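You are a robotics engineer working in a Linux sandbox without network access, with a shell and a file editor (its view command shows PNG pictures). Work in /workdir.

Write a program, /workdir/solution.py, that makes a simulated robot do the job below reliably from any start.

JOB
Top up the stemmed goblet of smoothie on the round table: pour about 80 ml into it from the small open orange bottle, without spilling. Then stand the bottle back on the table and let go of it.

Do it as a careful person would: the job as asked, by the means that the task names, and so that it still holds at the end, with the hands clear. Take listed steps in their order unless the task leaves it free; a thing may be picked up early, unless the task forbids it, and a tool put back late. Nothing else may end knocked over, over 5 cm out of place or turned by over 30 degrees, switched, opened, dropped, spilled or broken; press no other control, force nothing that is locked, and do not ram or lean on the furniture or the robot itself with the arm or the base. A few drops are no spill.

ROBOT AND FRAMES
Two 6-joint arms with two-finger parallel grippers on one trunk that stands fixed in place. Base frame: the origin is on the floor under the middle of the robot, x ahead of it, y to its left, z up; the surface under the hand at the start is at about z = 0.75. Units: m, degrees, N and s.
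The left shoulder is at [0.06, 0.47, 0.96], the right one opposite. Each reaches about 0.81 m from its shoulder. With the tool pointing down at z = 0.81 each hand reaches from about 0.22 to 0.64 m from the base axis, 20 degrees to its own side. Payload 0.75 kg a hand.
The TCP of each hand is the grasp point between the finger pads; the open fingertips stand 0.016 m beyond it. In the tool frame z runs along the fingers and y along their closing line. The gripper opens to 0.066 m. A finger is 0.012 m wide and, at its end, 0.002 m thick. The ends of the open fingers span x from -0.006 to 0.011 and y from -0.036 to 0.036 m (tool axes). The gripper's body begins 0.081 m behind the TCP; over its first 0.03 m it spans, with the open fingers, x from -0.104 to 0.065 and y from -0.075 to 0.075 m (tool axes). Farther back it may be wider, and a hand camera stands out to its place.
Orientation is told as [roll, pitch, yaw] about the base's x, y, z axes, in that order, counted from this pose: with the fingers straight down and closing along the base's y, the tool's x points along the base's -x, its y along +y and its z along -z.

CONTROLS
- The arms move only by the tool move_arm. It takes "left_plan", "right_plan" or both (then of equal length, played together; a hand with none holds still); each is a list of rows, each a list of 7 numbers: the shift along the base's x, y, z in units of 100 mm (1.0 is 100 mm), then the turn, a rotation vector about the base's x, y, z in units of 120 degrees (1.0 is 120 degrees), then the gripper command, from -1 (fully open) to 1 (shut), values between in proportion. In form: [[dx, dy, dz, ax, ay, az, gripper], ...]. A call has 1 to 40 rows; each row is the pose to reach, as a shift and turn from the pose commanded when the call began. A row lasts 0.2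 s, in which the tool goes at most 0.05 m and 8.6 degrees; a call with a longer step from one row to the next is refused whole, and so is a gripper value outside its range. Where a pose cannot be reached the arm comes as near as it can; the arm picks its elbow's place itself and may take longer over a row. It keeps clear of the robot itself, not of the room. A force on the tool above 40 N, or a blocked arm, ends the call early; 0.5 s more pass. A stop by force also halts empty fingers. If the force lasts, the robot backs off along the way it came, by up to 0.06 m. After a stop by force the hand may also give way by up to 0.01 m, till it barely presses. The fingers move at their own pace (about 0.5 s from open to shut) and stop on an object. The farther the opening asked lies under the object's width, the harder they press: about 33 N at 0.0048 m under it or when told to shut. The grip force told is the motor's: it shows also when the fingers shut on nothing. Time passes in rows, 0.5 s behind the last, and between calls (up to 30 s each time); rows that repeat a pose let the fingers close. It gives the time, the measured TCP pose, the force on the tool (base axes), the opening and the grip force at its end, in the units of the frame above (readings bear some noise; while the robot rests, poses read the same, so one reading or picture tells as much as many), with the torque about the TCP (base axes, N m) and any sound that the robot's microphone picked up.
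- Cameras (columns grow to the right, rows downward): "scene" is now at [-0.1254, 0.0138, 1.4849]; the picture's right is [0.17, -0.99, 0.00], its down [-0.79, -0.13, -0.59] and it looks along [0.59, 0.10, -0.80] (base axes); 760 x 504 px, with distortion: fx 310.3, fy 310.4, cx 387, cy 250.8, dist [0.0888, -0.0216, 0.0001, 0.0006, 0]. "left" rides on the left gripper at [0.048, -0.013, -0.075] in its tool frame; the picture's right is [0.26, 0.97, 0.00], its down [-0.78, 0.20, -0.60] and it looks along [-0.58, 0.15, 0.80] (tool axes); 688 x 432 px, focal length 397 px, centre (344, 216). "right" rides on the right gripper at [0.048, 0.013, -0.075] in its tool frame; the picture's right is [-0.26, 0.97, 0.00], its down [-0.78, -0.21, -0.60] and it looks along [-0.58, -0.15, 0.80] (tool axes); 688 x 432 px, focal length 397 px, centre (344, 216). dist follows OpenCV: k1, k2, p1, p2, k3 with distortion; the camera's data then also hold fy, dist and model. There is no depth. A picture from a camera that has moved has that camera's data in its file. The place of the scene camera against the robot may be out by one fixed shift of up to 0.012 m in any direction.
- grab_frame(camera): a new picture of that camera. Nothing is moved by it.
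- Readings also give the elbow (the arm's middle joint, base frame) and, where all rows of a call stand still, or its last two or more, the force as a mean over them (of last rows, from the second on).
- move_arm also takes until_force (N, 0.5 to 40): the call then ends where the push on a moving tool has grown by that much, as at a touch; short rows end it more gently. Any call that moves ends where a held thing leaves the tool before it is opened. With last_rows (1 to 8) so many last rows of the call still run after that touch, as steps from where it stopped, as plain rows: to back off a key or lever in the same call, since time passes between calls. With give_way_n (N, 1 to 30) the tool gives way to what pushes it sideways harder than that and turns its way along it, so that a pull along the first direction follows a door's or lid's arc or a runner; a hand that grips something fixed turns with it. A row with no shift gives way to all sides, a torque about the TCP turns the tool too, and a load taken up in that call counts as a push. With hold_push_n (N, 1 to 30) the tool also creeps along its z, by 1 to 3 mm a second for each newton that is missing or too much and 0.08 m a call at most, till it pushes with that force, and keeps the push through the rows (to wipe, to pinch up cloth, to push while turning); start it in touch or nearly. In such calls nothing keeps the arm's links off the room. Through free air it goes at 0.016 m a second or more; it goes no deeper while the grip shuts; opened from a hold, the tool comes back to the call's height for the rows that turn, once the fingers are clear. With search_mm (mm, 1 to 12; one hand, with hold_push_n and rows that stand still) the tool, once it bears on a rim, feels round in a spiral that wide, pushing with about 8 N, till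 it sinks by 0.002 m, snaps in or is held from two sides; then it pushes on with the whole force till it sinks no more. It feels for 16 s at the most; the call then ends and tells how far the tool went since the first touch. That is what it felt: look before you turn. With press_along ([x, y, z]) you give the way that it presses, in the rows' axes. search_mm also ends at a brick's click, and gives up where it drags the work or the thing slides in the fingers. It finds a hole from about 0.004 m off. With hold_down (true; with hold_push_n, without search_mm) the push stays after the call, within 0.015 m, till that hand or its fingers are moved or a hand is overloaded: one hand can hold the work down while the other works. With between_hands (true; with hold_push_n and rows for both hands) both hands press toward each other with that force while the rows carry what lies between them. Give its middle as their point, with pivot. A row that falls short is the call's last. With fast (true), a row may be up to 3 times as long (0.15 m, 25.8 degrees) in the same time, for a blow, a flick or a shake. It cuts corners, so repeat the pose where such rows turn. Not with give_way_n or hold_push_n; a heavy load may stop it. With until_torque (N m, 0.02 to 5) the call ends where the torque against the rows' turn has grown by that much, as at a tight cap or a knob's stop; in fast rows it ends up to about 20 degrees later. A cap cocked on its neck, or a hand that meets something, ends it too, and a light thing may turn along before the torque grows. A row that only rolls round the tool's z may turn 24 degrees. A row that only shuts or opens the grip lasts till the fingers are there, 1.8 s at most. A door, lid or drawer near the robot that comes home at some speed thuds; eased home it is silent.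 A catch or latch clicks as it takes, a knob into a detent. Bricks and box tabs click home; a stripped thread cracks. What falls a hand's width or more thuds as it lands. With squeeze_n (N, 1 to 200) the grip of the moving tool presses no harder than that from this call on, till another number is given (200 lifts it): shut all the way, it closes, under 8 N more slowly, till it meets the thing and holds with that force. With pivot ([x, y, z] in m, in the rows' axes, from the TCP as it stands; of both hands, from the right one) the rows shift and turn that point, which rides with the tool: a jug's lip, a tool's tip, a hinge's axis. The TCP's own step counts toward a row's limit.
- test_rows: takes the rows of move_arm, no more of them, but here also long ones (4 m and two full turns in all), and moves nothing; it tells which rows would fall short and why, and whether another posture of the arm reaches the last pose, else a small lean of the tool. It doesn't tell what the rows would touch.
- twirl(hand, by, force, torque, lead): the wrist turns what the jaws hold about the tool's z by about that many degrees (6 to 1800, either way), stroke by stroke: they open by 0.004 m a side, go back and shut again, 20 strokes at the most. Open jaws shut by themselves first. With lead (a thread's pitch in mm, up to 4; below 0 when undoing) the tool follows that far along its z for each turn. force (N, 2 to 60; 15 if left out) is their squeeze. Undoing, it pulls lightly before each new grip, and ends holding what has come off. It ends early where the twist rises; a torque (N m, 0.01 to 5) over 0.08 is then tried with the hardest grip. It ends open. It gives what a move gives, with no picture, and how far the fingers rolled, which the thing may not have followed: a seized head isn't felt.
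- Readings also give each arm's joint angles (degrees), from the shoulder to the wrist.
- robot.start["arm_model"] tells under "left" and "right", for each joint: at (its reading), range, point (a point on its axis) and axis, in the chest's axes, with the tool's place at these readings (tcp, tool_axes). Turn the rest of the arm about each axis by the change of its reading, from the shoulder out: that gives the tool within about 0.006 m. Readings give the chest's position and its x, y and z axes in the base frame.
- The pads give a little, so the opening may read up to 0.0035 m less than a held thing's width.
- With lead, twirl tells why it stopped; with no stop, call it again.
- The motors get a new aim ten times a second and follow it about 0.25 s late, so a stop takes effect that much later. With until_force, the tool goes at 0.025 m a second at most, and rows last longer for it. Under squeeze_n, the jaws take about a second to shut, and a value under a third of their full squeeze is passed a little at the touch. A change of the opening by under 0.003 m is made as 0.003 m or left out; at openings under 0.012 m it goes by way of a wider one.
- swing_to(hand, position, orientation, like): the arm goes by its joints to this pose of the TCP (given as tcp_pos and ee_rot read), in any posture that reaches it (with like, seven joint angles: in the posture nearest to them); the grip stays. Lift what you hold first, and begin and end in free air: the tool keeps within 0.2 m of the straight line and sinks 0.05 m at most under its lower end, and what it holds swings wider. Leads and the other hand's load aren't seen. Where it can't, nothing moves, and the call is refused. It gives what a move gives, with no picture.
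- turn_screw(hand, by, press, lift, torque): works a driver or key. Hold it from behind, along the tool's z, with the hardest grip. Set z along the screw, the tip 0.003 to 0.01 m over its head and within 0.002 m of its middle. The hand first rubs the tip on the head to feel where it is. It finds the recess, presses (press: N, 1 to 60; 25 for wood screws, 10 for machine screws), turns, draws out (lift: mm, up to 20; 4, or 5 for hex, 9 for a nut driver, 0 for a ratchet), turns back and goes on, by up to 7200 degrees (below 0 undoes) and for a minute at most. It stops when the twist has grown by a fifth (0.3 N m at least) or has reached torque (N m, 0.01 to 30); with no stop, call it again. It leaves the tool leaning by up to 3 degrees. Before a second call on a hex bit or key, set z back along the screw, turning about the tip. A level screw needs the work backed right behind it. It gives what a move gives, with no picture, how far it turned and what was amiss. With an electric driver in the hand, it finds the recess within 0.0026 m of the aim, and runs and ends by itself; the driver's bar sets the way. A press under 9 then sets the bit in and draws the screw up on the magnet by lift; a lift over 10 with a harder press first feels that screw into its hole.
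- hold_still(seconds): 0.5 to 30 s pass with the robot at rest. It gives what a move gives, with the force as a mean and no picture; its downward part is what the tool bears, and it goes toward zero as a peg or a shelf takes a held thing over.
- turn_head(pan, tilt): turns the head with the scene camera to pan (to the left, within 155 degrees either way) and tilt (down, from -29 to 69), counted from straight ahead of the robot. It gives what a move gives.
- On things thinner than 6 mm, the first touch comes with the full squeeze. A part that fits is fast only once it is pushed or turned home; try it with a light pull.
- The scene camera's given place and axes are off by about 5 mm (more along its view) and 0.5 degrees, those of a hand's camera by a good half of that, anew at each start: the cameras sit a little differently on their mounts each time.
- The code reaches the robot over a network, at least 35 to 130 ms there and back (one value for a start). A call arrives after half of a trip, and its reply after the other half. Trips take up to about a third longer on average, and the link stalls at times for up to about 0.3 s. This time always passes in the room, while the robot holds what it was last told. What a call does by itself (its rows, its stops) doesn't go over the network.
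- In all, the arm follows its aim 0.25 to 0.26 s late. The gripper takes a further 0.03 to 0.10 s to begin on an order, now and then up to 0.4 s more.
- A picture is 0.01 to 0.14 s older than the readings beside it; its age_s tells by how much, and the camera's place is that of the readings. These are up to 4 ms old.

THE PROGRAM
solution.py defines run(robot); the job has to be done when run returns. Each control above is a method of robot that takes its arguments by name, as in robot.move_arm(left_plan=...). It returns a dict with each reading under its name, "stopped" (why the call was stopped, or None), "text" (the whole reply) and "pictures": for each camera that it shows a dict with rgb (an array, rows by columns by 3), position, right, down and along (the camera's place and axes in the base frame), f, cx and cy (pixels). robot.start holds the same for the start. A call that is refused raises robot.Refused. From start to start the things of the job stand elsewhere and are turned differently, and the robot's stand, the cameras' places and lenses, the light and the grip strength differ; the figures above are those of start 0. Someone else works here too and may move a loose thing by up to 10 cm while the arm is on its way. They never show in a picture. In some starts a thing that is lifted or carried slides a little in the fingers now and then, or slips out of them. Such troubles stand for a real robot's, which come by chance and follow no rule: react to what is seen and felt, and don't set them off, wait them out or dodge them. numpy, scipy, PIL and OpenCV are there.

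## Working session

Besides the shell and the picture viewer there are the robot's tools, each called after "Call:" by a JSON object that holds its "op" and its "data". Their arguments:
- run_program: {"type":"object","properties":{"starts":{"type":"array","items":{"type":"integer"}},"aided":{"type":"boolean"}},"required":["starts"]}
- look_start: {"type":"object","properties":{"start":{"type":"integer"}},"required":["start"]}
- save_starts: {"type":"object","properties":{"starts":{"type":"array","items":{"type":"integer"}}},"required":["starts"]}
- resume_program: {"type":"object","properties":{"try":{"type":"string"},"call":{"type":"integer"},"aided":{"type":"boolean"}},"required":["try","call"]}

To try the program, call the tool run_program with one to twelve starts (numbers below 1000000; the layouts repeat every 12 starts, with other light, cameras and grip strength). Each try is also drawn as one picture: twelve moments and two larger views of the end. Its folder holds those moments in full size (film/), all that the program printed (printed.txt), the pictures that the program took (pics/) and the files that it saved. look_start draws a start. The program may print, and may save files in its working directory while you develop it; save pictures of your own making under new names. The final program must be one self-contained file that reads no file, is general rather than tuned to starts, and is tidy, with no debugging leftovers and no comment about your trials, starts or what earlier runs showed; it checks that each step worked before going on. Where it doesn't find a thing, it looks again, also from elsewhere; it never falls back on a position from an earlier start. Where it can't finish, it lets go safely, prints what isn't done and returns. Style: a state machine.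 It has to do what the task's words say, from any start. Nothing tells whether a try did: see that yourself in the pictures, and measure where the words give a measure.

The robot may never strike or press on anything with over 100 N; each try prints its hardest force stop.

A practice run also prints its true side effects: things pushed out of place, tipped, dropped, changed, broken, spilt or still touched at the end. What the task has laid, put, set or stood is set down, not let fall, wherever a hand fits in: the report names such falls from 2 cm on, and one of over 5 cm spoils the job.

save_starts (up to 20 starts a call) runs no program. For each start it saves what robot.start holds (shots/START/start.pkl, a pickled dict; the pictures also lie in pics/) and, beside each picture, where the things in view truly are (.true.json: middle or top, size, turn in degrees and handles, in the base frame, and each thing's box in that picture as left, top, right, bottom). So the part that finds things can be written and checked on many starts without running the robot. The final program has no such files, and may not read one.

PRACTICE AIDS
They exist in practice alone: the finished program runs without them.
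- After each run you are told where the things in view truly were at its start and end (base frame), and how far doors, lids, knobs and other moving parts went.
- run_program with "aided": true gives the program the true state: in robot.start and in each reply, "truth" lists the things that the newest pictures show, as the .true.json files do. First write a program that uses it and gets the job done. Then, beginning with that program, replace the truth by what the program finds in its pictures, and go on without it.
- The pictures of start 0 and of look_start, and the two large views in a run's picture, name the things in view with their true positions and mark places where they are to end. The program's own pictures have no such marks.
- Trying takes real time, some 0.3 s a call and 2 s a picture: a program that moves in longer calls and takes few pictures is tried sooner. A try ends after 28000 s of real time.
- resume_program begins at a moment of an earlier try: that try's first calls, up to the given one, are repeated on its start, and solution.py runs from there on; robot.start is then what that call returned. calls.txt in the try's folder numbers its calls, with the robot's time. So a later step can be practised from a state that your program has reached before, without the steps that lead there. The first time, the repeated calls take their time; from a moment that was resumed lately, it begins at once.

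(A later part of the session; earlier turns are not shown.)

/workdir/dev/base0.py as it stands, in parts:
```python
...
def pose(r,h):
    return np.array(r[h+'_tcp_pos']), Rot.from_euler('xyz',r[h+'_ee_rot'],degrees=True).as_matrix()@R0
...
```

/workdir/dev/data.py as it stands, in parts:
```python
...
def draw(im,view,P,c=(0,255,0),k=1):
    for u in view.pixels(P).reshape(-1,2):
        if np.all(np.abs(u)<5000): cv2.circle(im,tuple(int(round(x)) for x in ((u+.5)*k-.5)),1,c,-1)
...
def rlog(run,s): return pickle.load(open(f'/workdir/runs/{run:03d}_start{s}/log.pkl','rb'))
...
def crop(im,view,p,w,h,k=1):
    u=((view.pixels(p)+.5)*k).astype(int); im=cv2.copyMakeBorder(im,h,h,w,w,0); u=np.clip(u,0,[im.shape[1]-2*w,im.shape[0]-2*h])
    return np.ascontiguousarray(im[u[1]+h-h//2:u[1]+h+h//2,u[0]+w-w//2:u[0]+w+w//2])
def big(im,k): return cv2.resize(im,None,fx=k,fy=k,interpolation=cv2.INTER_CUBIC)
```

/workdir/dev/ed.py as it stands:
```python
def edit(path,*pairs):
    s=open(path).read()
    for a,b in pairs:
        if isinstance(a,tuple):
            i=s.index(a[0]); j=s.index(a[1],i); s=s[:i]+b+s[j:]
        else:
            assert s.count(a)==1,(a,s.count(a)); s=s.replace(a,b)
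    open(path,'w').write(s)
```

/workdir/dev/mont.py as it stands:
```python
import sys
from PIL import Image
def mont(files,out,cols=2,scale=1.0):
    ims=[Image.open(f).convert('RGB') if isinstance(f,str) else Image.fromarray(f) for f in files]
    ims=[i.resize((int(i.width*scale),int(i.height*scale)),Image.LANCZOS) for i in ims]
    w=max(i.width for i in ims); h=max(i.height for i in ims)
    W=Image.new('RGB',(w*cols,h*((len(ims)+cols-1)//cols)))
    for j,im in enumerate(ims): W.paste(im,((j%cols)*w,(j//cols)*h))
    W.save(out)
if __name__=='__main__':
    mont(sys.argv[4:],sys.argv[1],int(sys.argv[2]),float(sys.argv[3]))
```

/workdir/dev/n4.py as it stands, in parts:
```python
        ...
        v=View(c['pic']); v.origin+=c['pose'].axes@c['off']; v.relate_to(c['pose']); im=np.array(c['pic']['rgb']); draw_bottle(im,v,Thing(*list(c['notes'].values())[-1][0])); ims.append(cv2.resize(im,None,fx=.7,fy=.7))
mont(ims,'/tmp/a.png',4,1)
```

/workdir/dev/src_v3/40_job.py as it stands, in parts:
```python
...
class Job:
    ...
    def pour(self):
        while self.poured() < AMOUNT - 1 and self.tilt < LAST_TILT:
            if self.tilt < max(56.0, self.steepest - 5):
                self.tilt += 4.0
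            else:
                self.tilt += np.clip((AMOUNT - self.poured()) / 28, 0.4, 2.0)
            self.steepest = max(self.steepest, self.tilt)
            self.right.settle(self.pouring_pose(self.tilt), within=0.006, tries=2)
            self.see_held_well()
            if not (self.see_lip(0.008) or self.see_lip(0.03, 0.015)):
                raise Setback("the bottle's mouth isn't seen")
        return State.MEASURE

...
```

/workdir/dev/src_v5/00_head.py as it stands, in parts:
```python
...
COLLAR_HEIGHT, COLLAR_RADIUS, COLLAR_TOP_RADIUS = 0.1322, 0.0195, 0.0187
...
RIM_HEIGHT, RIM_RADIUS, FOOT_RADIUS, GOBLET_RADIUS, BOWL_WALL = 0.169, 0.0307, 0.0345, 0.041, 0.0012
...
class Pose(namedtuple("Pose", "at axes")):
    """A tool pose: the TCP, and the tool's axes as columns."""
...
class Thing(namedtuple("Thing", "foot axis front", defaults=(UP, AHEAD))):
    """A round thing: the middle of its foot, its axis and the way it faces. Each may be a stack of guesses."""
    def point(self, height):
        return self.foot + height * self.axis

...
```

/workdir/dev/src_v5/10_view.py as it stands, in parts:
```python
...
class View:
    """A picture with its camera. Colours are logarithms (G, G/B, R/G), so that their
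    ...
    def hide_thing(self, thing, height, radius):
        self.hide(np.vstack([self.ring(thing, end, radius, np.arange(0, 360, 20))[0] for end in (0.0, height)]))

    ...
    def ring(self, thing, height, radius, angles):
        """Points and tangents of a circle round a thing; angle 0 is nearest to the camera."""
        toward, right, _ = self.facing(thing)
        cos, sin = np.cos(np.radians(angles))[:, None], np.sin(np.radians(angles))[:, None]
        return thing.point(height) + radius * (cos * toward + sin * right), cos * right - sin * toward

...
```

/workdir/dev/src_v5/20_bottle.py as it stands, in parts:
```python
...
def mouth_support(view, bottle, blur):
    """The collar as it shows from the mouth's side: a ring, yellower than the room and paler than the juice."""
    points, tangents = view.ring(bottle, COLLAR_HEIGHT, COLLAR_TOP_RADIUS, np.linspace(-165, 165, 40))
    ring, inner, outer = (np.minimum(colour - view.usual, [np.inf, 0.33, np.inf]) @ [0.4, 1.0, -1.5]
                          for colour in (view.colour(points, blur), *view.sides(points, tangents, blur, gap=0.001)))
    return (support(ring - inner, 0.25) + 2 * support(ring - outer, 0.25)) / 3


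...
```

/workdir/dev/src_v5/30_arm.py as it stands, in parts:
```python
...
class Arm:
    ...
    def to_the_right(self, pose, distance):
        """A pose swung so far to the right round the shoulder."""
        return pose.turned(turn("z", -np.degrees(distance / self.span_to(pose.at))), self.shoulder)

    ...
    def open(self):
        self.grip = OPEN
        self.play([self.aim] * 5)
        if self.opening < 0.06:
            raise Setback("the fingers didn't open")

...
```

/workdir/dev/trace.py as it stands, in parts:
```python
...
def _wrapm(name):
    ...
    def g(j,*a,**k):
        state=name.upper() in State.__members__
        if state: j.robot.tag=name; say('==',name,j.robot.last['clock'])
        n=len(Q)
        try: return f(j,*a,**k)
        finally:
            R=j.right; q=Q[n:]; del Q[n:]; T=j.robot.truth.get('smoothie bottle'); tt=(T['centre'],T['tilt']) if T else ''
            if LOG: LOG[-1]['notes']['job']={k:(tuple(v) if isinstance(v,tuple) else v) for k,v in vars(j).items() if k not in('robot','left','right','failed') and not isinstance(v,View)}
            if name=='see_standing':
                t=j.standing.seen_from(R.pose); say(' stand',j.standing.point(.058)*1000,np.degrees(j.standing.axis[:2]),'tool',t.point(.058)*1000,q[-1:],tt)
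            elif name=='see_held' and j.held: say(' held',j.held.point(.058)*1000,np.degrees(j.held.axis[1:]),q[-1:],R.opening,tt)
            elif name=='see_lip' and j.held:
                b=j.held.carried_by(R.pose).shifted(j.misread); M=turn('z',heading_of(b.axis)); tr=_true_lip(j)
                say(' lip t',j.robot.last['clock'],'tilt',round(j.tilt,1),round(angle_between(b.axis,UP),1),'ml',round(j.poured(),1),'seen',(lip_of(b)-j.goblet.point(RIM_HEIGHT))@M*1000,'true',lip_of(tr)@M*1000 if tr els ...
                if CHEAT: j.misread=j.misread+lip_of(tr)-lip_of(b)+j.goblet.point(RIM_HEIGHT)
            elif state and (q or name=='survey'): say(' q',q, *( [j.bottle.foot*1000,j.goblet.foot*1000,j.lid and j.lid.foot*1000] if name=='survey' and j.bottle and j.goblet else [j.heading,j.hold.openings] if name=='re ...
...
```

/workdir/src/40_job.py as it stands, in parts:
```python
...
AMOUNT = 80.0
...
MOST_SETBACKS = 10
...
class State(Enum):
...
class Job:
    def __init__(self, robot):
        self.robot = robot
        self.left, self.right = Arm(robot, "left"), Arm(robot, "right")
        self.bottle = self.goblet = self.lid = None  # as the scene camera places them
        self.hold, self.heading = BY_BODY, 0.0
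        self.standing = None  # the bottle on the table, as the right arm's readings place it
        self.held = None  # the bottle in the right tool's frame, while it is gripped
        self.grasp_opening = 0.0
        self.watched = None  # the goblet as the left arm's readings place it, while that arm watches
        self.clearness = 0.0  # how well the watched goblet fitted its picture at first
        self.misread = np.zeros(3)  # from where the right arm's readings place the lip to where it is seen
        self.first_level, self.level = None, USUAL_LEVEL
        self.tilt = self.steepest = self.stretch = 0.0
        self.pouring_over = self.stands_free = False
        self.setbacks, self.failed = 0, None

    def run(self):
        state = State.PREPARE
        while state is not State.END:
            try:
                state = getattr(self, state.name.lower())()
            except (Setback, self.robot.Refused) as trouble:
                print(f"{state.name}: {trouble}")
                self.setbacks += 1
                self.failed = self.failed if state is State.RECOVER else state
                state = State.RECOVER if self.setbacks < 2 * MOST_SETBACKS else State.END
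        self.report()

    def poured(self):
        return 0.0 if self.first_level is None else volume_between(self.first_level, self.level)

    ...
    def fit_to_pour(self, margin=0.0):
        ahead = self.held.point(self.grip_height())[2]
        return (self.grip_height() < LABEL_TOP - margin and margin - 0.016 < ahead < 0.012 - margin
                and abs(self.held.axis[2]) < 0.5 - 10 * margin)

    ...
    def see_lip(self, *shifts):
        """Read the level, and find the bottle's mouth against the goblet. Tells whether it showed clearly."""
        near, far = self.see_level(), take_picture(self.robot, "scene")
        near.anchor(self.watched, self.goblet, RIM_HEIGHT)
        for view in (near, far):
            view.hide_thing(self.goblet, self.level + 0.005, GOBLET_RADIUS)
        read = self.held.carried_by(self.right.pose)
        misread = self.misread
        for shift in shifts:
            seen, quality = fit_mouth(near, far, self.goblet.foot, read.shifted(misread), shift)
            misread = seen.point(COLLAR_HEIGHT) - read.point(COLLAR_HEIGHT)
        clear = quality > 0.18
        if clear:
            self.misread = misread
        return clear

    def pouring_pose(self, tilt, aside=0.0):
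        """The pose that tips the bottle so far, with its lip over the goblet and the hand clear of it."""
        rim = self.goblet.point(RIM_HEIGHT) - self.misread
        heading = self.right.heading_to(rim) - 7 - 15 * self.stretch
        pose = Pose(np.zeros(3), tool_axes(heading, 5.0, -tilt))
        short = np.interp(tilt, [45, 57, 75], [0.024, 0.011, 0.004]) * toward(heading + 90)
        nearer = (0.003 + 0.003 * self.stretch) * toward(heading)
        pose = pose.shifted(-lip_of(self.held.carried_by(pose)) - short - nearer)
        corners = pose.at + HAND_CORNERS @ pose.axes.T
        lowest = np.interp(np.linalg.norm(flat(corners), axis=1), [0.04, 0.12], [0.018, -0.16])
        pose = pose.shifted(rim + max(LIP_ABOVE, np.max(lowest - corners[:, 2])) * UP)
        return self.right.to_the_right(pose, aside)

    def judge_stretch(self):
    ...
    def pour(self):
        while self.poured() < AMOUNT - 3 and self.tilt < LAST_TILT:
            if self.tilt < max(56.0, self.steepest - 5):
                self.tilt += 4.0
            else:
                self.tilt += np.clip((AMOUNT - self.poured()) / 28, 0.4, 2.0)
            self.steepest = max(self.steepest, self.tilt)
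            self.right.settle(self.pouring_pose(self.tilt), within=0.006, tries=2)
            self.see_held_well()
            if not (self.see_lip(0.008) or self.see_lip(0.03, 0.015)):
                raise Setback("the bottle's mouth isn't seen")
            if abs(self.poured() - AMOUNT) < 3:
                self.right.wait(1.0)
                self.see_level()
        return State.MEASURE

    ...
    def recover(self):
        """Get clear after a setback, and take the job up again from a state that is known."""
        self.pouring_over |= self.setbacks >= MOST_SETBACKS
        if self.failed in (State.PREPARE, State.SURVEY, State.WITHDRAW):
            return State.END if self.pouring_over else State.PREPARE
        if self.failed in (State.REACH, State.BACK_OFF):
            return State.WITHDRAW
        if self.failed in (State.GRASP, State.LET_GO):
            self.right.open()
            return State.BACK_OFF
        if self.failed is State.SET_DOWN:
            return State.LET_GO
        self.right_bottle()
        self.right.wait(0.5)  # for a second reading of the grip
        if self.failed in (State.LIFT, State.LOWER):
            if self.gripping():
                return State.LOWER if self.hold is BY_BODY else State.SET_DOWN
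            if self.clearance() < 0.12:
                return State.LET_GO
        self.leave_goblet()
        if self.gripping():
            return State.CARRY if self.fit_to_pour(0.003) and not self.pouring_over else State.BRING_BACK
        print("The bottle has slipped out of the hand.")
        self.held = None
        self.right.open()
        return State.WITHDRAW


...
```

View /workdir/runs/040_start59/film.png

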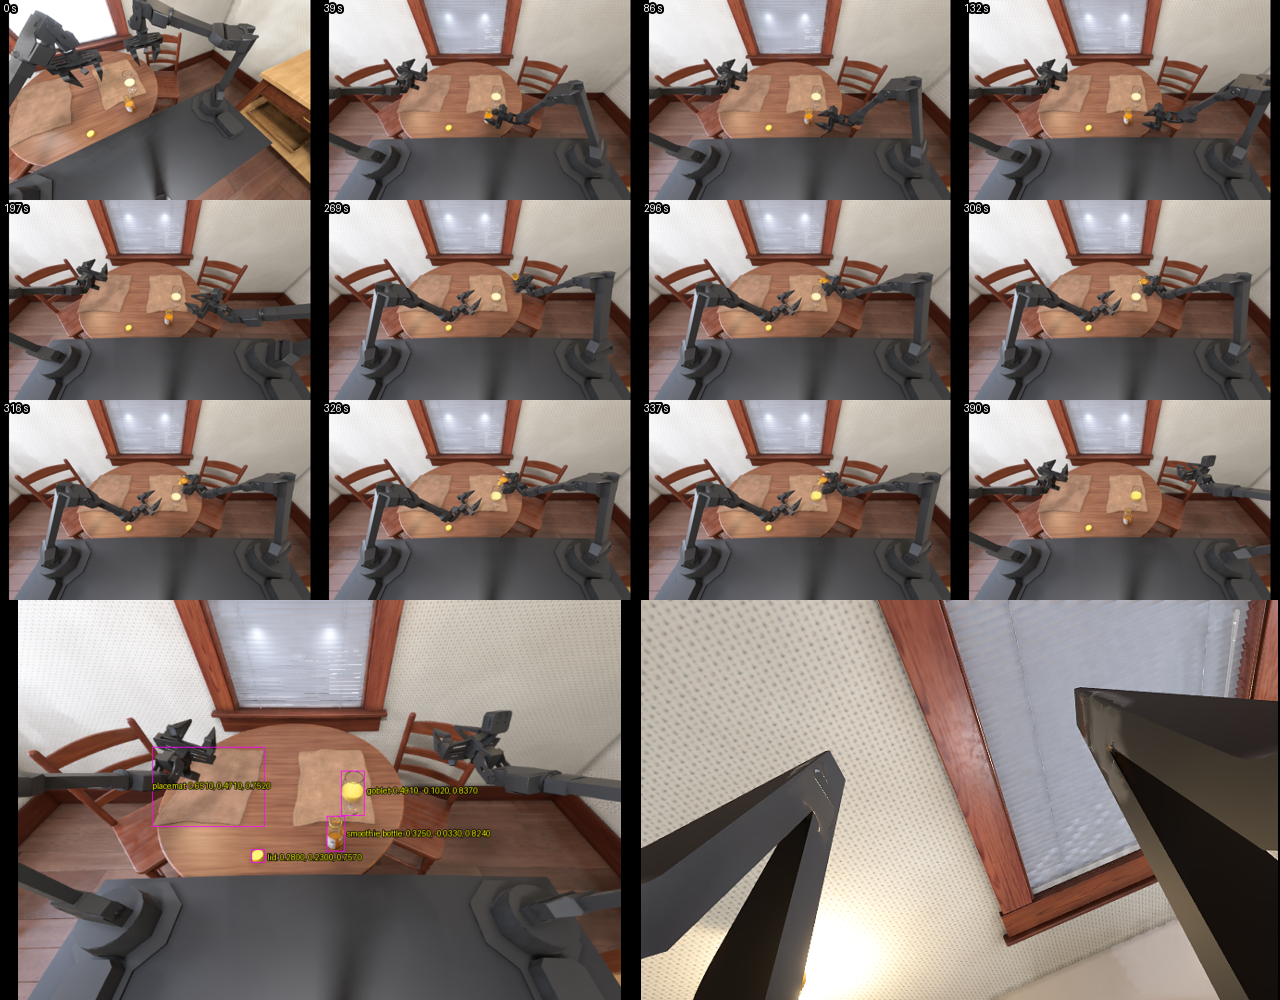

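```bash
cd /workdir; sed -n 60,68p runs/040_start59/trace.txt | cut -c1-150; for s in 59 56 51 57 50; do echo "-- $s"; sed -n '/== watch/,/== bring/p' runs/040_start$s/trace.txt | grep -v held | awk '/ lip/{printf "%s/%s:%s  ",$5,$6,$8; next}{printf "%s ", $0}END{print ""}'; done
```

```text
 held [-2.6 -0.9  1.5] [  0.2 -14.3] [] 0.053 
== recover 164.6
== lower 165.6
 held [27.2 -1.3  5.4] [  0.7 -20.1] [0.33] 0.0493 
== set_down 168.0
== let_go 173.5
== back_off 175.2
 q [0.54, 0.41, 0.44, 0.54] 90.0
== withdraw 180.8
-- 59
== watch 249.2  q [0.54, 0.52, 0.43] 89.3 == line_up 260.8 45.0/45.3:-0.4  45.0/45.7:-0.4  45.0/45.3:-0.8  == pour 278.5 49.0/49.1:-0.8  53.0/53.1:-0.8  57.0/56.8:0.4  59.0/58.5:0.0  61.0/60.7:-0.4  63.0/62.1:0.0  65.0/64.6:-0.8  67.0/66.2:-0.4  69.0/68.4:-0.4  71.0/70.2:-0.8  73.0/71.9:-0.8  75.0/73.8:-0.8  77.0/75.9:-0.8  79.0/77.8:-0.8  81.0/79.8:6.0  83.0/81.5:15.2  85.0/83.7:31.9  86.7/85.1:44.5  88.0/86.5:57.5  88.8/87.2:67.2  89.2/87.5:73.1  89.6/88.1:77.5   q [0.46] 106.3 == measure 338.9  q [0.47] 105.3 == bring_back 344.0 
-- 56
== watch 139.0  q [0.5, 0.5, 0.38] 88.9 == line_up 150.1 45.0/45.2:0.4  45.0/45.4:0.4  45.0/45.5:-0.4  == pour 167.9 49.0/49.0:-0.4  53.0/52.7:-0.4  57.0/56.6:0.0  59.0/59.0:0.0  61.0/60.9:0.0  63.0/62.2:0.0  65.0/66.1:0.4  67.0/68.2:0.4  69.0/69.4:0.8  71.0/71.9:0.8  73.0/73.6:0.8  75.0/75.4:0.8  77.0/77.4:0.0  79.0/79.2:0.0  81.0/81.2:2.5  83.0/82.7:15.1  85.0/85.3:33.5  86.7/86.5:47.2  87.8/87.5:61.1  88.5/88.0:64.0  89.1/89.0:70.4  89.5/89.3:76.8  89.9/89.7:80.2   q [0.46] 106.5 == measure 238.5  q [0.47] 105.3 == bring_back 243.6 
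-- 51
== watch 69.4  q [0.51, 0.51, 0.45] 89.3 == line_up 83.2 45.0/45.7:0.8  45.0/45.8:0.4  45.0/45.8:0.4  == pour 100.4 49.0/48.8:1.3  53.0/52.8:1.3  57.0/57.5:1.3  59.0/58.7:1.3  61.0/61.1:1.3  63.0/63.0:0.8  65.0/65.0:1.3  67.0/66.2:2.1  69.0/68.9:2.5  71.0/70.9:2.1  73.0/72.3:2.1  75.0/74.3:10.8  77.0/76.7:20.9  79.0/78.5:32.3  80.7/79.8:41.7  82.1/81.2:53.2  83.0/82.3:63.8  83.6/82.6:68.7  84.0/83.6:73.1  84.4/83.8:77.5   q [0.44] 106.5 == measure 160.9  q [0.46] 105.7 == bring_back 165.7 
-- 57
== watch 74.2  q [0.52, 0.51, 0.4] 89.3 == line_up 86.0 45.0/45.4:0.8  45.0/45.0:0.8  45.0/44.8:0.8  == pour 103.2 49.0/48.2:0.0  53.0/52.7:0.4  57.0/56.6:0.0  59.0/58.5:0.0  61.0/60.0:3.4  63.0/62.2:0.8  65.0/64.0:6.8  67.0/66.0:18.7  69.0/68.2:36.0  70.6/69.7:46.0  71.8/70.7:56.1  72.6/71.6:66.3  73.1/72.2:68.2  73.6/72.1:69.7  74.0/72.7:74.6  74.4/73.3:80.0   q [0.43] 107.7 == measure 151.5  q [0.45] 107.5 == bring_back 155.8 
-- 50
== watch 68.8  q [0.52, 0.54, 0.45] 89.6 == line_up 82.1 45.0/46.0:0.4  45.0/45.4:-1.3  45.0/45.6:-0.8  == pour 100.3 49.0/48.9:-1.3  53.0/53.1:-0.4  57.0/57.4:-0.8  59.0/59.2:0.0  61.0/60.6:0.4  63.0/62.6:0.0  65.0/65.1:1.7  67.0/66.4:1.7  69.0/68.9:1.7  71.0/70.8:1.3  73.0/72.7:1.3  75.0/74.3:9.5  77.0/76.5:19.7  79.0/78.6:38.1  80.5/79.9:53.3  81.5/81.0:66.5  81.9/81.3:70.9  82.3/81.5:73.3  82.7/82.6:77.8   q [0.49] 107.1 == measure 158.3  q [0.5] 106.1 == bring_back 162.9 
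```

```bash
cd /workdir/dev; cat > /tmp/e.py <<'E'
from ed import edit
edit('/workdir/src/40_job.py',
("while self.poured() < AMOUNT - 3 and","while self.poured() < AMOUNT - 1 and"))
E
PYTHONPATH=. python3 /tmp/e.py; cd ..; ./build.sh spy trace
```

```text
(no output)
```

Call:
{"op": "run_program", "data": {"starts": [60,61,62,63,64,65,66,67,68,69,70,71]}}

```text
start 60: the program ran to its end; ended at 201 s after 178 calls; force stops 0; side effects: none; picture: runs/041_start60/film.png
truly, at the start (base frame, m): smoothie bottle middle [0.277, 0.074, 0.824], turned 114.0 degrees; goblet middle [0.457, -0.046, 0.838], turned 37.0 degrees; lid middle [0.28, 0.28, 0.757], turned -90.0 degrees
truly, at the end (base frame, m): smoothie bottle middle [0.272, 0.078, 0.824], turned 121.0 degrees; goblet middle [0.457, -0.046, 0.838], turned 37.0 degrees; placemat middle [0.651, 0.52, 0.752], its own corners [[0.415, 0.689, 0.753], [0.409, 0.373, 0.755], [0.872, 0.361, 0.756], [0.878, 0.677, 0.751]], 100% lying open; lid middle [0.28, 0.28, 0.757], turned -90.0 degrees
Poured about 88 ml.

start 61: the program ran to its end; ended at 442 s after 343 calls; force stops 0; side effects: none; picture: runs/041_start61/film.png
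truly, at the start (base frame, m): smoothie bottle middle [0.346, 0.039, 0.824], turned 55.0 degrees; goblet middle [0.655, -0.119, 0.837], turned 84.0 degrees; lid middle [0.38, 0.23, 0.757], turned -90.0 degrees
truly, at the end (base frame, m): smoothie bottle middle [0.328, 0.021, 0.824], turned 94.0 degrees; goblet middle [0.655, -0.119, 0.837], turned 84.0 degrees; lid middle [0.38, 0.23, 0.757], turned -90.0 degrees; placemat middle [0.751, 0.47, 0.752], its own corners [[0.515, 0.639, 0.753], [0.509, 0.323, 0.755], [0.972, 0.311, 0.756], [0.978, 0.627, 0.751]], 100% lying open
LINE_UP: the bottle's mouth isn't seen
LINE_UP: the bottle's mouth isn't seen
LINE_UP: the bottle's mouth isn't seen
CARRY: the bottle has slid too far in the fingers
LINE_UP: the bottle's mouth isn't seen
Poured about 79 ml.

start 62: the program ran to its end; ended at 190 s after 169 calls; force stops 0; side effects: none; picture: runs/041_start62/film.png
truly, at the start (base frame, m): smoothie bottle middle [0.312, -0.076, 0.824], turned -94.0 degrees; goblet middle [0.526, -0.167, 0.837], turned 176.0 degrees; lid middle [0.28, 0.18, 0.757], turned -90.0 degrees
truly, at the end (base frame, m): smoothie bottle middle [0.321, -0.07, 0.824], turned -99.0 degrees; goblet middle [0.526, -0.167, 0.837], turned 176.0 degrees; placemat middle [0.651, 0.421, 0.752], its own corners [[0.415, 0.589, 0.753], [0.409, 0.273, 0.755], [0.872, 0.262, 0.756], [0.878, 0.577, 0.751]], 100% lying open
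Poured about 76 ml.

start 63: the program ran to its end; ended at 227 s after 199 calls; force stops 0; side effects: none; picture: runs/041_start63/film.png
truly, at the start (base frame, m): smoothie bottle middle [0.351, -0.075, 0.824], turned 43.0 degrees; goblet middle [0.654, -0.142, 0.837], turned 84.0 degrees; lid middle [0.28, 0.18, 0.757], turned -90.0 degrees
truly, at the end (base frame, m): smoothie bottle middle [0.351, -0.07, 0.824], turned 41.0 degrees; goblet middle [0.654, -0.142, 0.837], turned 84.0 degrees; placemat middle [0.651, 0.421, 0.752], its own corners [[0.415, 0.589, 0.753], [0.409, 0.273, 0.755], [0.872, 0.262, 0.756], [0.878, 0.577, 0.751]], 100% lying open; lid middle [0.28, 0.18, 0.757], turned -90.0 degrees
Poured about 78 ml.

start 64: the program ran to its end; ended at 202 s after 189 calls; force stops 0; side effects: none; picture: runs/041_start64/film.png
truly, at the start (base frame, m): smoothie bottle middle [0.345, 0.03, 0.824], turned -98.0 degrees; goblet middle [0.687, -0.172, 0.837], turned -106.0 degrees; lid middle [0.33, 0.18, 0.757], turned -90.0 degrees
truly, at the end (base frame, m): smoothie bottle middle [0.347, 0.029, 0.824], turned -99.0 degrees; goblet middle [0.687, -0.172, 0.837], turned -106.0 degrees; placemat middle [0.701, 0.421, 0.752], its own corners [[0.465, 0.589, 0.753], [0.459, 0.273, 0.755], [0.922, 0.262, 0.756], [0.928, 0.577, 0.751]], 100% lying open; lid middle [0.33, 0.18, 0.757], turned -90.0 degrees
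Poured about 80 ml.

start 65: the program ran to its end; ended at 211 s after 184 calls; force stops 0; side effects: none; picture: runs/041_start65/film.png
truly, at the start (base frame, m): smoothie bottle middle [0.261, -0.064, 0.824], turned -139.0 degrees; goblet middle [0.516, -0.091, 0.837], turned 155.0 degrees; lid middle [0.28, 0.18, 0.757], turned -90.0 degrees
truly, at the end (base frame, m): smoothie bottle middle [0.263, -0.06, 0.824], turned -139.0 degrees; goblet middle [0.516, -0.091, 0.837], turned 155.0 degrees; placemat middle [0.651, 0.421, 0.752], its own corners [[0.415, 0.589, 0.753], [0.409, 0.273, 0.755], [0.872, 0.262, 0.756], [0.878, 0.577, 0.751]], 100% lying open
Poured about 80 ml.

start 66: the program ran to its end; ended at 256 s after 219 calls; force stops 0; side effects: none; picture: runs/041_start66/film.png
truly, at the start (base frame, m): smoothie bottle middle [0.384, 0.001, 0.824], turned 26.0 degrees; goblet middle [0.667, -0.091, 0.837], turned 66.0 degrees; lid middle [0.38, 0.23, 0.757], turned -90.0 degrees
truly, at the end (base frame, m): smoothie bottle middle [0.387, 0.004, 0.824], turned 33.0 degrees; goblet middle [0.667, -0.091, 0.837], turned 66.0 degrees; lid middle [0.38, 0.23, 0.757], turned -90.0 degrees; placemat middle [0.751, 0.471, 0.752], its own corners [[0.515, 0.639, 0.753], [0.509, 0.323, 0.755], [0.972, 0.312, 0.756], [0.978, 0.627, 0.751]], 100% lying open
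LIFT: the bottle isn't in the hand
Poured about 78 ml.

start 67: the program ran to its end; ended at 188 s after 178 calls; force stops 0; side effects: none; picture: runs/041_start67/film.png
truly, at the start (base frame, m): smoothie bottle middle [0.326, -0.051, 0.824], turned -112.0 degrees; goblet middle [0.566, 0.024, 0.838], turned 36.0 degrees; lid middle [0.28, 0.23, 0.757], turned -90.0 degrees
truly, at the end (base frame, m): smoothie bottle middle [0.328, -0.049, 0.824], turned -110.0 degrees; goblet middle [0.566, 0.024, 0.838], turned 36.0 degrees; placemat middle [0.651, 0.47, 0.752], its own corners [[0.415, 0.639, 0.753], [0.409, 0.323, 0.755], [0.872, 0.311, 0.756], [0.878, 0.627, 0.751]], 100% lying open; lid middle [0.28, 0.23, 0.757], turned -90.0 degrees
Poured about 82 ml.

start 68: the program ran to its end; ended at 275 s after 229 calls; force stops 0; side effects: none; picture: runs/041_start68/film.png
truly, at the start (base frame, m): smoothie bottle middle [0.217, 0.135, 0.824], turned -8.0 degrees; goblet middle [0.591, 0.029, 0.837], turned -74.0 degrees; lid middle [0.28, 0.28, 0.757], turned -90.0 degrees
truly, at the end (base frame, m): smoothie bottle middle [0.252, 0.135, 0.824], turned -11.0 degrees; goblet middle [0.591, 0.029, 0.837], turned -74.0 degrees; placemat middle [0.651, 0.521, 0.752], its own corners [[0.415, 0.689, 0.753], [0.409, 0.373, 0.755], [0.872, 0.362, 0.756], [0.878, 0.677, 0.751]], 100% lying open; lid middle [0.28, 0.28, 0.757], turned -90.0 degrees
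Poured about 76 ml.

start 69: the program ran to its end; ended at 191 s after 181 calls; force stops 0; side effects: none; picture: runs/041_start69/film.png
truly, at the start (base frame, m): smoothie bottle middle [0.412, -0.03, 0.824], turned 164.0 degrees; goblet middle [0.604, -0.041, 0.837], turned 12.0 degrees; lid middle [0.38, 0.18, 0.757], turned -90.0 degrees
truly, at the end (base frame, m): smoothie bottle middle [0.411, -0.038, 0.824], turned 145.0 degrees; goblet middle [0.604, -0.041, 0.837], turned 12.0 degrees; placemat middle [0.751, 0.421, 0.752], its own corners [[0.515, 0.589, 0.753], [0.509, 0.273, 0.755], [0.972, 0.262, 0.756], [0.978, 0.577, 0.751]], 100% lying open; lid middle [0.38, 0.18, 0.757], turned -90.0 degrees
Poured about 81 ml.

start 70: the program ran to its end; ended at 200 s after 195 calls; force stops 0; side effects: none; picture: runs/041_start70/film.png
truly, at the start (base frame, m): smoothie bottle middle [0.406, 0.0, 0.824], turned -131.0 degrees; goblet middle [0.569, 0.04, 0.838], turned -142.0 degrees; lid middle [0.38, 0.28, 0.757], turned -90.0 degrees
truly, at the end (base frame, m): smoothie bottle middle [0.407, 0.004, 0.824], turned -131.0 degrees; goblet middle [0.569, 0.04, 0.838], turned -142.0 degrees; lid middle [0.38, 0.28, 0.757], turned -90.0 degrees; placemat middle [0.751, 0.521, 0.752], its own corners [[0.515, 0.689, 0.753], [0.509, 0.373, 0.755], [0.972, 0.362, 0.756], [0.978, 0.677, 0.751]], 100% lying open
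Poured about 84 ml.

start 71: the program ran to its end; ended at 201 s after 194 calls; force stops 0; side effects: none; picture: runs/041_start71/film.png
truly, at the start (base frame, m): smoothie bottle middle [0.328, -0.039, 0.824], turned -19.0 degrees; goblet middle [0.491, -0.102, 0.837], turned -152.0 degrees
truly, at the end (base frame, m): smoothie bottle middle [0.326, -0.041, 0.824], turned -25.0 degrees; goblet middle [0.491, -0.102, 0.837], turned -152.0 degrees; placemat middle [0.651, 0.471, 0.752], its own corners [[0.415, 0.639, 0.753], [0.409, 0.323, 0.755], [0.872, 0.312, 0.756], [0.878, 0.627, 0.751]], 100% lying open; lid middle [0.28, 0.23, 0.757], turned -90.0 degrees
Poured about 79 ml.
```

```bash
cd /workdir; grep -E "lip|== (watch|grasp|pour)| q " runs/041_start61/trace.txt | cut -c1-130 | head -64; for s in 60 62; do echo "-- $s"; sed -n '/== watch/,/== bring/p' runs/041_start$s/trace.txt | grep -v held | awk '/ lip/{printf "%s/%s:%s  ",$5,$6,$8; next}{printf "%s ", $0}END{print ""}'; done; grep -n "^def " dev/data.py
```

```text
 q [] [337.  47. 750.] [ 641. -110.  752.] [363. 235. 750.]
 q [0.54, 0.47, 0.41, 0.54] 73.81833459727834 (0.04, 0.06)
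== grasp 19.4
== watch 66.8
 q [0.48, 0.48, 0.42] 90.1
 lip t 84.8 tilt 45.0 47.2 ml 1.3 seen [-100.3   37.6   84.6] true  mis [0. 0. 0.] [0.14]
== watch 101.4
 q [0.49, 0.49, 0.43] 90.2
 lip t 119.4 tilt 45.0 47.4 ml -0.4 seen [-78.1  41.5  79.4] true  mis [21.2 10.  -4.6] [0.19]
 lip t 124.0 tilt 45.0 47.4 ml 0.0 seen [-42.5  36.9  71.7] true  mis [30.6 21.1 -5.4] [0.24]
 lip t 127.7 tilt 45.0 47.7 ml -1.3 seen [-38.9  15.6  73.4] true  mis [ 9.6 24.2 -3.8] [0.22]
 lip t 130.6 tilt 45.0 47.2 ml -1.3 seen [-20.5  13.6  71. ] true  mis [10.7 23.7 -3.8] [0.08]
== watch 145.8
 q [0.49, 0.47, 0.42] 89.9
 lip t 163.2 tilt 45.0 49.1 ml 0.9 seen [-93.3  44.7  84.1] true  mis [0. 0. 0.] [0.14]
 q [0.49, 0.5, 0.4, 0.5] 90.1
 q [] [317.  26. 750.] [ 641. -109.  752.] [363. 233. 750.]
 q [0.49, 0.51, 0.4, 0.52] 80.6092861801507 (0.04, 0.06)
== grasp 231.7
== watch 280.1
 q [0.49, 0.48, 0.42] 89.9
 lip t 297.9 tilt 45.0 47.0 ml 0.4 seen [-103.7   16.8   63.9] true  mis [0. 0. 0.] [0.16]
== watch 314.8
 q [0.49, 0.48, 0.43] 89.9
 lip t 332.4 tilt 45.0 44.6 ml 0.4 seen [-106.    25.1   73. ] true  mis [ 2.1 -1.4  2.3] [0.2]
 lip t 337.9 tilt 45.0 44.8 ml 0.9 seen [-48.4  18.8  73. ] true  mis [10.8  0.2  3.1] [0.3]
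 lip t 341.4 tilt 45.0 46.1 ml 0.9 seen [-34.4   2.9  70.2] true  mis [-2.4  0.7  6.9] [0.27]
 lip t 344.2 tilt 45.0 45.7 ml 0.9 seen [-20.   22.2  63.1] true  mis [ 1.2 16.9  5.5] [0.28]
 lip t 346.9 tilt 45.0 46.0 ml 0.4 seen [-19.8  11.1  61.9] true  mis [ 3.3 18.1  6.1] [0.32]
== pour 346.9
 lip t 349.6 tilt 49.0 50.0 ml 0.4 seen [-21.3   3.5  59.7] true  mis [ 0.3 15.9  7. ] [0.29]
 lip t 352.2 tilt 53.0 53.4 ml 0.4 seen [-14.9   8.8  63.9] true  mis [ 1.7 18.4  6.7] [0.29]
 lip t 354.8 tilt 57.0 55.3 ml 0.4 seen [-11.1   2.1  64.9] true  mis [ 1.2 20.6  4.4] [0.3]
 lip t 357.2 tilt 59.0 57.2 ml 0.4 seen [-9.   4.5 59.4] true  mis [ 1.1 21.1  3.2] [0.3]
 lip t 359.6 tilt 61.0 61.1 ml 0.4 seen [-8.8  5.3 57.2] true  mis [ 0.1 16.7  5.5] [0.31]
 lip t 361.9 tilt 63.0 62.4 ml 0.4 seen [-7.   5.1 54.9] true  mis [ 0.  16.2  4.9] [0.3]
 lip t 364.2 tilt 65.0 64.7 ml 0.9 seen [-8.3  5.  54.1] true  mis [-0.3 16.4  6.3] [0.29]
 lip t 366.6 tilt 67.0 66.0 ml 0.4 seen [-6.3  5.6 54.4] true  mis [ 0.2 16.5  5. ] [0.28]
 lip t 369.0 tilt 69.0 68.7 ml 10.8 seen [-4.5  5.5 51.7] true  mis [ 1.  16.5  4.6] [0.29]
 lip t 371.4 tilt 71.0 70.6 ml 20.2 seen [-6.9  4.4 48.3] true  mis [-0.4 16.4  4.6] [0.3]
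 lip t 373.9 tilt 73.0 70.7 ml 36.3 seen [-3.2  3.7 45. ] true  mis [ 0.5 20.6  2.5] [0.29]
 lip t 376.2 tilt 74.6 72.1 ml 45.8 seen [-3.5  2.9 40.3] true  mis [-0.1 20.4  2.4] [0.3]
 lip t 378.8 tilt 75.8 73.7 ml 57.9 seen [-2.5  4.2 34.3] true  mis [ 0.9 20.3  1.7] [0.32]
 lip t 381.2 tilt 76.6 74.2 ml 67.6 seen [-2.7  4.5 33.2] true  mis [ 0.5 20.6  2.3] [0.34]
 lip t 383.6 tilt 77.0 74.5 ml 73.0 seen [-2.9  4.1 33.2] true  mis [ 0.1 20.7  2.5] [0.33]
 lip t 385.9 tilt 77.4 75.2 ml 78.0 seen [-3.8  3.2 33.9] true  mis [-0.6 20.3  2.8] [0.31]
 q [0.43] 106.9
 q [0.44] 106.9
 q [0.54, 0.54, 0.45, 0.54] 106.9
 q [] [319.  29. 750.] [ 641. -109.  752.] [363. 233. 750.]
-- 60
== watch 65.6  q [0.52, 0.54, 0.47] 89.6 == line_up 76.8 45.0/44.6:0.4  45.0/45.0:0.4  45.0/44.5:-0.4  == pour 93.1 49.0/47.6:0.4  53.0/51.9:0.0  57.0/56.1:0.0  59.0/57.6:0.0  61.0/60.1:0.9  63.0/61.8:0.4  65.0/63.7:0.4  67.0/66.0:0.0  69.0/67.8:0.0  71.0/69.6:0.4  73.0/70.5:0.4  75.0/72.5:7.3  77.0/74.6:20.1  79.0/76.3:36.6  80.5/78.4:52.9  81.5/80.1:65.5  82.0/80.4:69.4  82.4/80.7:73.3  82.8/81.5:76.8  83.2/81.9:84.2  == measure 147.1  q [0.46] 108.4 == bring_back 153.5 
-- 62
== watch 61.2  q [0.53, 0.54, 0.46] 89.9 == line_up 73.6 45.0/45.2:1.3  45.0/45.3:0.9  45.0/45.4:0.9  == pour 89.4 49.0/48.3:0.4  53.0/53.2:0.4  57.0/56.8:0.4  59.0/58.9:0.0  61.0/60.3:0.4  63.0/62.6:1.3  65.0/64.9:1.3  67.0/66.2:3.4  69.0/68.6:8.6  71.0/70.7:17.1  73.0/72.1:24.7  75.0/74.6:37.2  76.5/75.7:49.2  77.6/77.1:60.8  78.3/77.2:66.6  78.8/78.3:75.5  79.2/78.6:78.0   q [0.46] 107.3 == measure 135.2  q [0.48] 106.3 == bring_back 139.8 
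5:def log(s): return pickle.load(open(f'/workdir/runs/{9 if s<12 else 10:03d}_start{s}/log.pkl','rb'))
6:def get(L,cam,tag): return next(e for e in L if e['cam']==cam and e['tag']==tag)
7:def truth(L,name):
13:def rpose(r,h): return Pose(np.array(r[h+'_tcp_pos']),turn('xyz',r[h+'_ee_rot'])@FINGERS_DOWN)
14:def draw(im,view,P,c=(0,255,0),k=1):
17:def draw_bottle(im,view,b,k=1,c=(0,255,0)):
20:def draw_label(im,view,b,spin,k=1):
24:def rlog(run,s): return pickle.load(open(f'/workdir/runs/{run:03d}_start{s}/log.pkl','rb'))
25:def draw_goblet(im,view,g,level,k=1):
28:def crop(im,view,p,w,h,k=1):
31:def big(im,k): return cv2.resize(im,None,fx=k,fy=k,interpolation=cv2.INTER_CUBIC)
```

```bash
cd /workdir/dev; sed -n 12,45p data.py; grep -E "held|stand" ../runs/041_start61/trace.txt | awk '{print $0}' | cut -c1-90 | uniq -w 30 | head -40
```

```text
for _f in sorted(glob.glob('/workdir/src/*.py')): exec(compile(open(_f).read(),_f,'exec'))
def rpose(r,h): return Pose(np.array(r[h+'_tcp_pos']),turn('xyz',r[h+'_ee_rot'])@FINGERS_DOWN)
def draw(im,view,P,c=(0,255,0),k=1):
    for u in view.pixels(P).reshape(-1,2):
        if np.all(np.abs(u)<5000): cv2.circle(im,tuple(int(round(x)) for x in ((u+.5)*k-.5)),1,c,-1)
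def draw_bottle(im,view,b,k=1,c=(0,255,0)):
    h=np.linspace(0.005,0.146,24); draw(im,view,view.flanks(b,h,np.interp(h,BOTTLE_HEIGHTS,BOTTLE_RADII))[0],c,k)
    for hh,r in ((LABEL_TOP,0.028),(COLLAR_HEIGHT,COLLAR_RADIUS),(0.148,0.0165)): draw(im,view,view.ring(b,hh,r,np.linspace(-90,90,12))[0],(0,100,255),k)
def draw_label(im,view,b,spin,k=1):
    for l,r,lo,hi in LABEL_PANELS:
        for a,h in [(a,h) for a in np.linspace(l,r,12) for h in (lo,hi)]+[(a,h) for a in (l,r) for h in np.arange(lo,hi,0.004)]:
            if np.cos(np.radians(a-spin))>0.3: draw(im,view,view.ring(b,h,0.028,np.array([a-spin]))[0],(255,0,255),k)
def rlog(run,s): return pickle.load(open(f'/workdir/runs/{run:03d}_start{s}/log.pkl','rb'))
def draw_goblet(im,view,g,level,k=1):
    h=np.linspace(0.05,0.168,30); draw(im,view,view.flanks(g,h,bowl_radius(h))[0],(0,255,0),k)
    for hh,r in ((RIM_HEIGHT,RIM_RADIUS),(0.002,FOOT_RADIUS),(level,bowl_radius(level)-BOWL_WALL)): draw(im,view,view.ring(g,hh,r,np.arange(0,360,15))[0],(0,60,255),k)
def crop(im,view,p,w,h,k=1):
    u=((view.pixels(p)+.5)*k).astype(int); im=cv2.copyMakeBorder(im,h,h,w,w,0); u=np.clip(u,0,[im.shape[1]-2*w,im.shape[0]-2*h])
    return np.ascontiguousarray(im[u[1]+h-h//2:u[1]+h+h//2,u[0]+w-w//2:u[0]+w+w//2])
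def big(im,k): return cv2.resize(im,None,fx=k,fy=k,interpolation=cv2.INTER_CUBIC)
 stand [336.3  44.4 795.4] [4.4 3.4] tool [-15.3   2.3  61.7] [0.51] 
 stand [338.1  46.5 797.6] [3.9 2.7] tool [-8.1  0.3 29.1] [0.47] 
 stand [338.4  45.2 798. ] [3.9 2.8] tool [-1.8  0.  -0.9] [0.41] 
 stand [340.1  48.8 801.3] [3.9 2.7] tool [-7.1 -0.6  0.8] [0.38] 
 held [-7.1 -0.6  0.8] [  0.1 -14.3] [0.38] 0.0508 
 held [-3.7 -0.5  0.5] [ -0.2 -15.6] [0.38] 0.0508 
 held [ 0.5 -1.7 -3.4] [ -1.5 -22.3] [0.39] 0.0485 
 held [ 6.4 -2.2 -0.8] [  0.3 -22.9] [0.38] 0.0479 
 held [ 6.1 -1.1  4.4] [  0.4 -22.6] [0.37] 0.0479 
 held [10.2 -1.6  3.7] [  1.1 -26.2] [0.36] 0.0475 
 held [11.  -2.7  4.7] [ -0.  -29.6] [0.37] 0.0469 
 held [13.6 -2.5  6.4] [  0.3 -31.6] [0.32] 0.0449 
 stand [316.7  22.7 795.3] [4.2 3.4] tool [-17.8   3.1  61.8] [0.5] 
 stand [317.3  23.7 796.9] [4.  3.4] tool [-2.1 -0.5 27.3] [0.45] 
 stand [318.5  22.8 797.6] [4.  3.6] tool [ 0.1 -1.3 -1.9] [0.37] 
 stand [318.4  25.9 800.5] [3.9 3.2] tool [-0.4  0.   0.2] [0.36] 
 held [-0.4  0.   0.2] [ -0.  -14.1] [0.36] 0.0495 
 held [ 3.6 -0.7 -4.2] [ -0.5 -13.1] [0.31] 0.0479 
 held [ 9.8 -0.6 -4.8] [  1.4 -14.9] [0.38] 0.0475 
 held [12.9 -1.7 -5.8] [ -1.1 -16. ] [0.32] 0.0475 
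 held [14.7 -0.9 -5.8] [  0.9 -12.8] [0.33] 0.0475 
 held [14.1 -2.1 -5.1] [ -1.3 -10.2] [0.33] 0.0475 
 held [14.4 -1.5 -5.8] [  0.  -12.3] [0.33] 0.0475 
 held [14.4 -1.7 -5. ] [ -1.7 -10.2] [0.34] 0.0475 
 held [ 9.7 -1.4 -6. ] [  0.8 -12.1] [0.36] 0.0472 
 held [15.7 -1.8 -3.9] [ 1.7 -9.8] [0.31] 0.0472 
 held [18.3 -0.7 -6.1] [  0.6 -10.5] [0.36] 0.0472 
```

```bash
cd /workdir/dev; cat > m1.py <<'E'
from data import *
import sys
run,s=int(sys.argv[1]),int(sys.argv[2]); pick=[int(a) for a in sys.argv[3:]]
L=rlog(run,s); ims=[]; n=-1
for i,e in enumerate(L):
    if 'fit_mouth' not in e['notes']: continue
    n+=1
    if n not in pick: continue
    b,q,vs,g=e['notes']['fit_mouth']; b=Thing(*b); j=e['notes']['job']
    for ee,(o,a),k in ((L[i-1],vs[0],1),(e,vs[1],3)):
        v=View(ee['pic']); v.origin,v.axes=o,a; im=big(np.array(ee['pic']['rgb']),k)
        v.hide_thing(Thing(*j['goblet']),j['level']+.005,GOBLET_RADIUS)
        draw(im,v,v.ring(b,COLLAR_HEIGHT,COLLAR_TOP_RADIUS,np.arange(0,360,30))[0],(0,0,255),k)
        im=crop(im,v,b.point(.12),320,240,k); cv2.putText(im,'%d %.2f q%.2f'%(n,mouth_support(v,b,.7),q),(5,20),0,.6,(255,0,0),2); ims.append(im)
mont(ims,'/tmp/a.png',4,1)
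E
python3 m1.py 41 61 0 1 4 5 6 7
```

```text
(no output)
```

View /tmp/a.png

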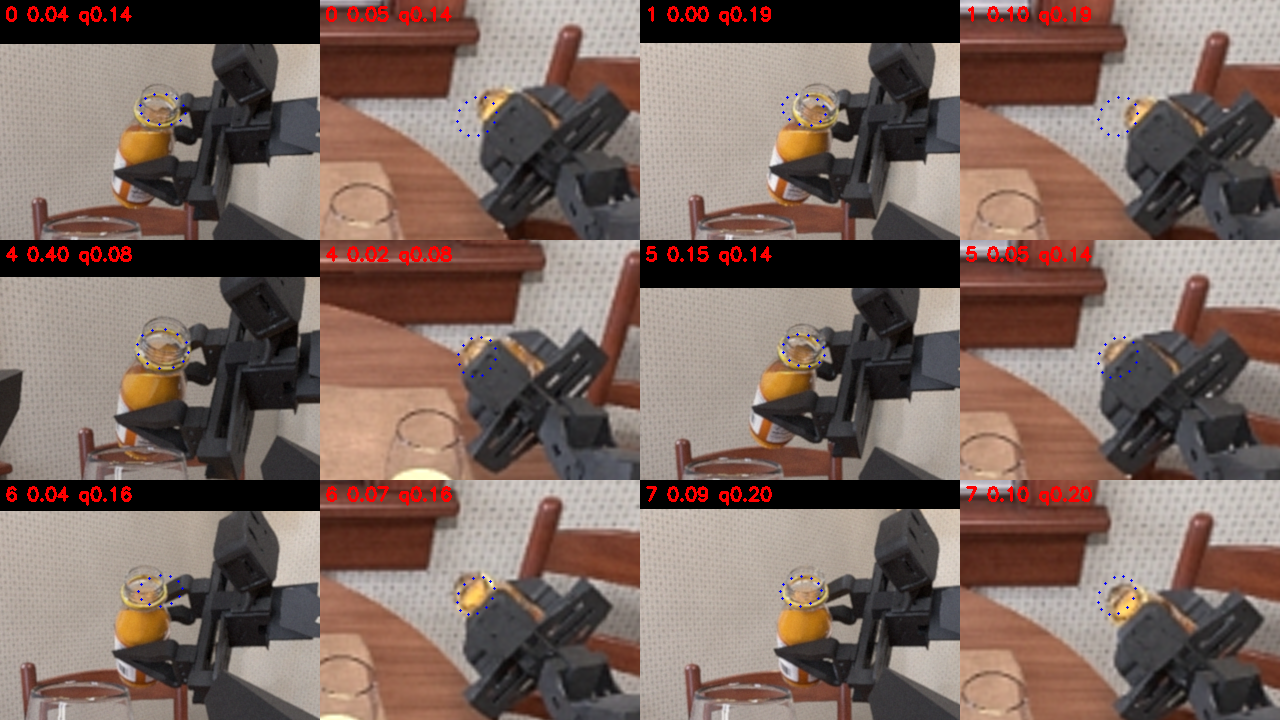

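```bash
cd /workdir/dev; cat > m2.py <<'E'
import glob,re,collections
R=collections.defaultdict(list)
for d in sorted(glob.glob('/workdir/runs/0[234]?_start*')):
    run,s=map(int,re.findall(r'(\d+)_start(\d+)',d)[0])
    if run<29: continue
    try: T=open(d+'/trace.txt').read().splitlines()
    except: continue
    st=None;h=None;a=[];b=[];h0=None
    for l in T:
        if l.startswith('=='): st=l.split()[1]
        if l.startswith(' held'): h=[float(x) for x in re.findall(r'-?\d+\.\d*',l)[:5]]
        if l.startswith(' lip'):
            m=re.findall(r'\[([\d.]+)\]$',l)
            if m: (a if st=='line_up' else b).append(float(m[0])); h0=h0 or h
    if a and b: R[s%12].append('%d(%.0f,%.0f) %.0f/%.0f/%.0f'%(s,h0[0],h0[4],a[0]*100,min(a[1:])*100,min(b)*100))
for k in sorted(R): print(k,'  '.join(R[k]))
E
python3 m2.py
```

```text
0 24(2,-21) 39/38/30  12(11,-20) 28/28/28  24(0,-16) 34/34/28  12(3,-18) 31/32/29  12(7,-22) 32/33/29  36(-3,-14) 37/31/27  48(-3,-14) 37/35/29  60(20,-10) 38/40/32
1 25(-4,-15) 22/32/29  25(-4,-15) 23/36/32  25(-5,-16) 20/31/31  37(3,-17) 24/29/24  49(-4,-17) 28/35/23  61(6,-23) 14/8/28
2 26(7,-11) 35/36/34  26(13,-12) 35/35/28  26(-3,-15) 30/32/32  38(-0,-14) 35/33/29  50(-1,-14) 34/31/27  62(-2,-13) 26/31/28
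3 27(-4,-14) 24/32/28  15(5,-13) 33/40/34  3(-1,-15) 31/42/31  3(21,-22) 33/28/25  39(-2,-14) 30/33/30  3(7,-20) 30/35/30  51(-3,-14) 28/34/32  63(2,-15) 19/37/30
4 28(12,-12) 21/32/31  28(0,-16) 38/43/31  40(-3,-14) 24/28/30  52(3,-16) 28/23/26  64(-2,-14) 37/37/32
5 29(-3,-14) 34/37/28  41(-2,-15) 36/34/31  53(-4,-14) 29/26/23  65(-5,-14) 30/32/28
6 30(10,-13) 27/31/31  42(9,-11) 37/37/30  54(-5,-13) 36/44/33  66(-5,-13) 31/40/33
7 31(-3,-14) 37/33/28  43(0,-13) 35/30/32  7(-1,-14) 29/38/31  55(-0,-13) 40/37/30  67(0,-15) 35/37/31
8 32(2,-21) 27/19/24  32(-4,-19) 31/28/23  32(14,-28) 28/21/22  8(-4,-14) 40/43/26  20(-6,-17) 36/40/21  32(-2,-19) 27/27/21  8(-3,-18) 37/35/24  44(-0,-17) 32/28/23  32(-4,-14) 39/40/29  44(-6,-14) 31/40/31  8(0,-13) 38/40/24  56(-3,-14) 39/39/26  68(-9,-18) 41/43/32
9 33(4,-14) 37/37/32  45(-1,-16) 37/38/30  57(-4,-14) 35/32/26  69(4,-17) 29/31/23
10 34(8,-12) 31/33/27  10(-3,-14) 42/37/35  10(8,-11) 40/36/26  34(3,-14) 43/38/25  10(0,-12) 45/42/31  46(-2,-14) 34/31/29  58(1,-13) 39/31/30  70(1,-12) 38/35/32
11 35(-2,-14) 26/31/25  47(-2,-16) 30/34/25  11(-1,-14) 17/28/32  59(1,-16) 31/36/27  71(3,-19) 34/36/31
```

```bash
cd /workdir/dev; cat > /tmp/e.py <<'E'
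from ed import edit
p='/workdir/src/40_job.py'
edit(p,
("        return self.right.to_the_right(pose, aside)\n","        return Pose(self.right.to_the_right(pose, aside).at, pose.axes)\n"),
("        self.setbacks, self.failed = 0, None\n","        self.setbacks = []  # the states that didn't work out\n"),
("""                self.setbacks += 1
                self.failed = self.failed if state is State.RECOVER else state
                state = State.RECOVER if self.setbacks < 2 * MOST_SETBACKS else State.END
""","""                self.setbacks.append(self.setbacks[-1] if state is State.RECOVER else state)
                state = State.RECOVER if len(self.setbacks) < 2 * MOST_SETBACKS else State.END
"""),
("""        self.pouring_over |= self.setbacks >= MOST_SETBACKS
""","""        failed = self.setbacks[-1]
        self.pouring_over |= len(self.setbacks) >= MOST_SETBACKS
"""),
("""            return State.CARRY if self.fit_to_pour(0.003) and not self.pouring_over else State.BRING_BACK
""","""            grip_will_do = self.fit_to_pour(0.003) and self.setbacks[-2:] != [failed, failed]
            return State.CARRY if grip_will_do and not self.pouring_over else State.BRING_BACK
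"""))
s=open(p).read().replace('self.failed','failed'); open(p,'w').write(s)
E
PYTHONPATH=. python3 /tmp/e.py; sed -i "s/'right','failed')/'right','failed','setbacks')/" trace.py; cd ..; ./build.sh; python3 dev/lint.py; ./build.sh spy trace
```

```text
unused def __init__
unused def __init__
unused def __init__
```

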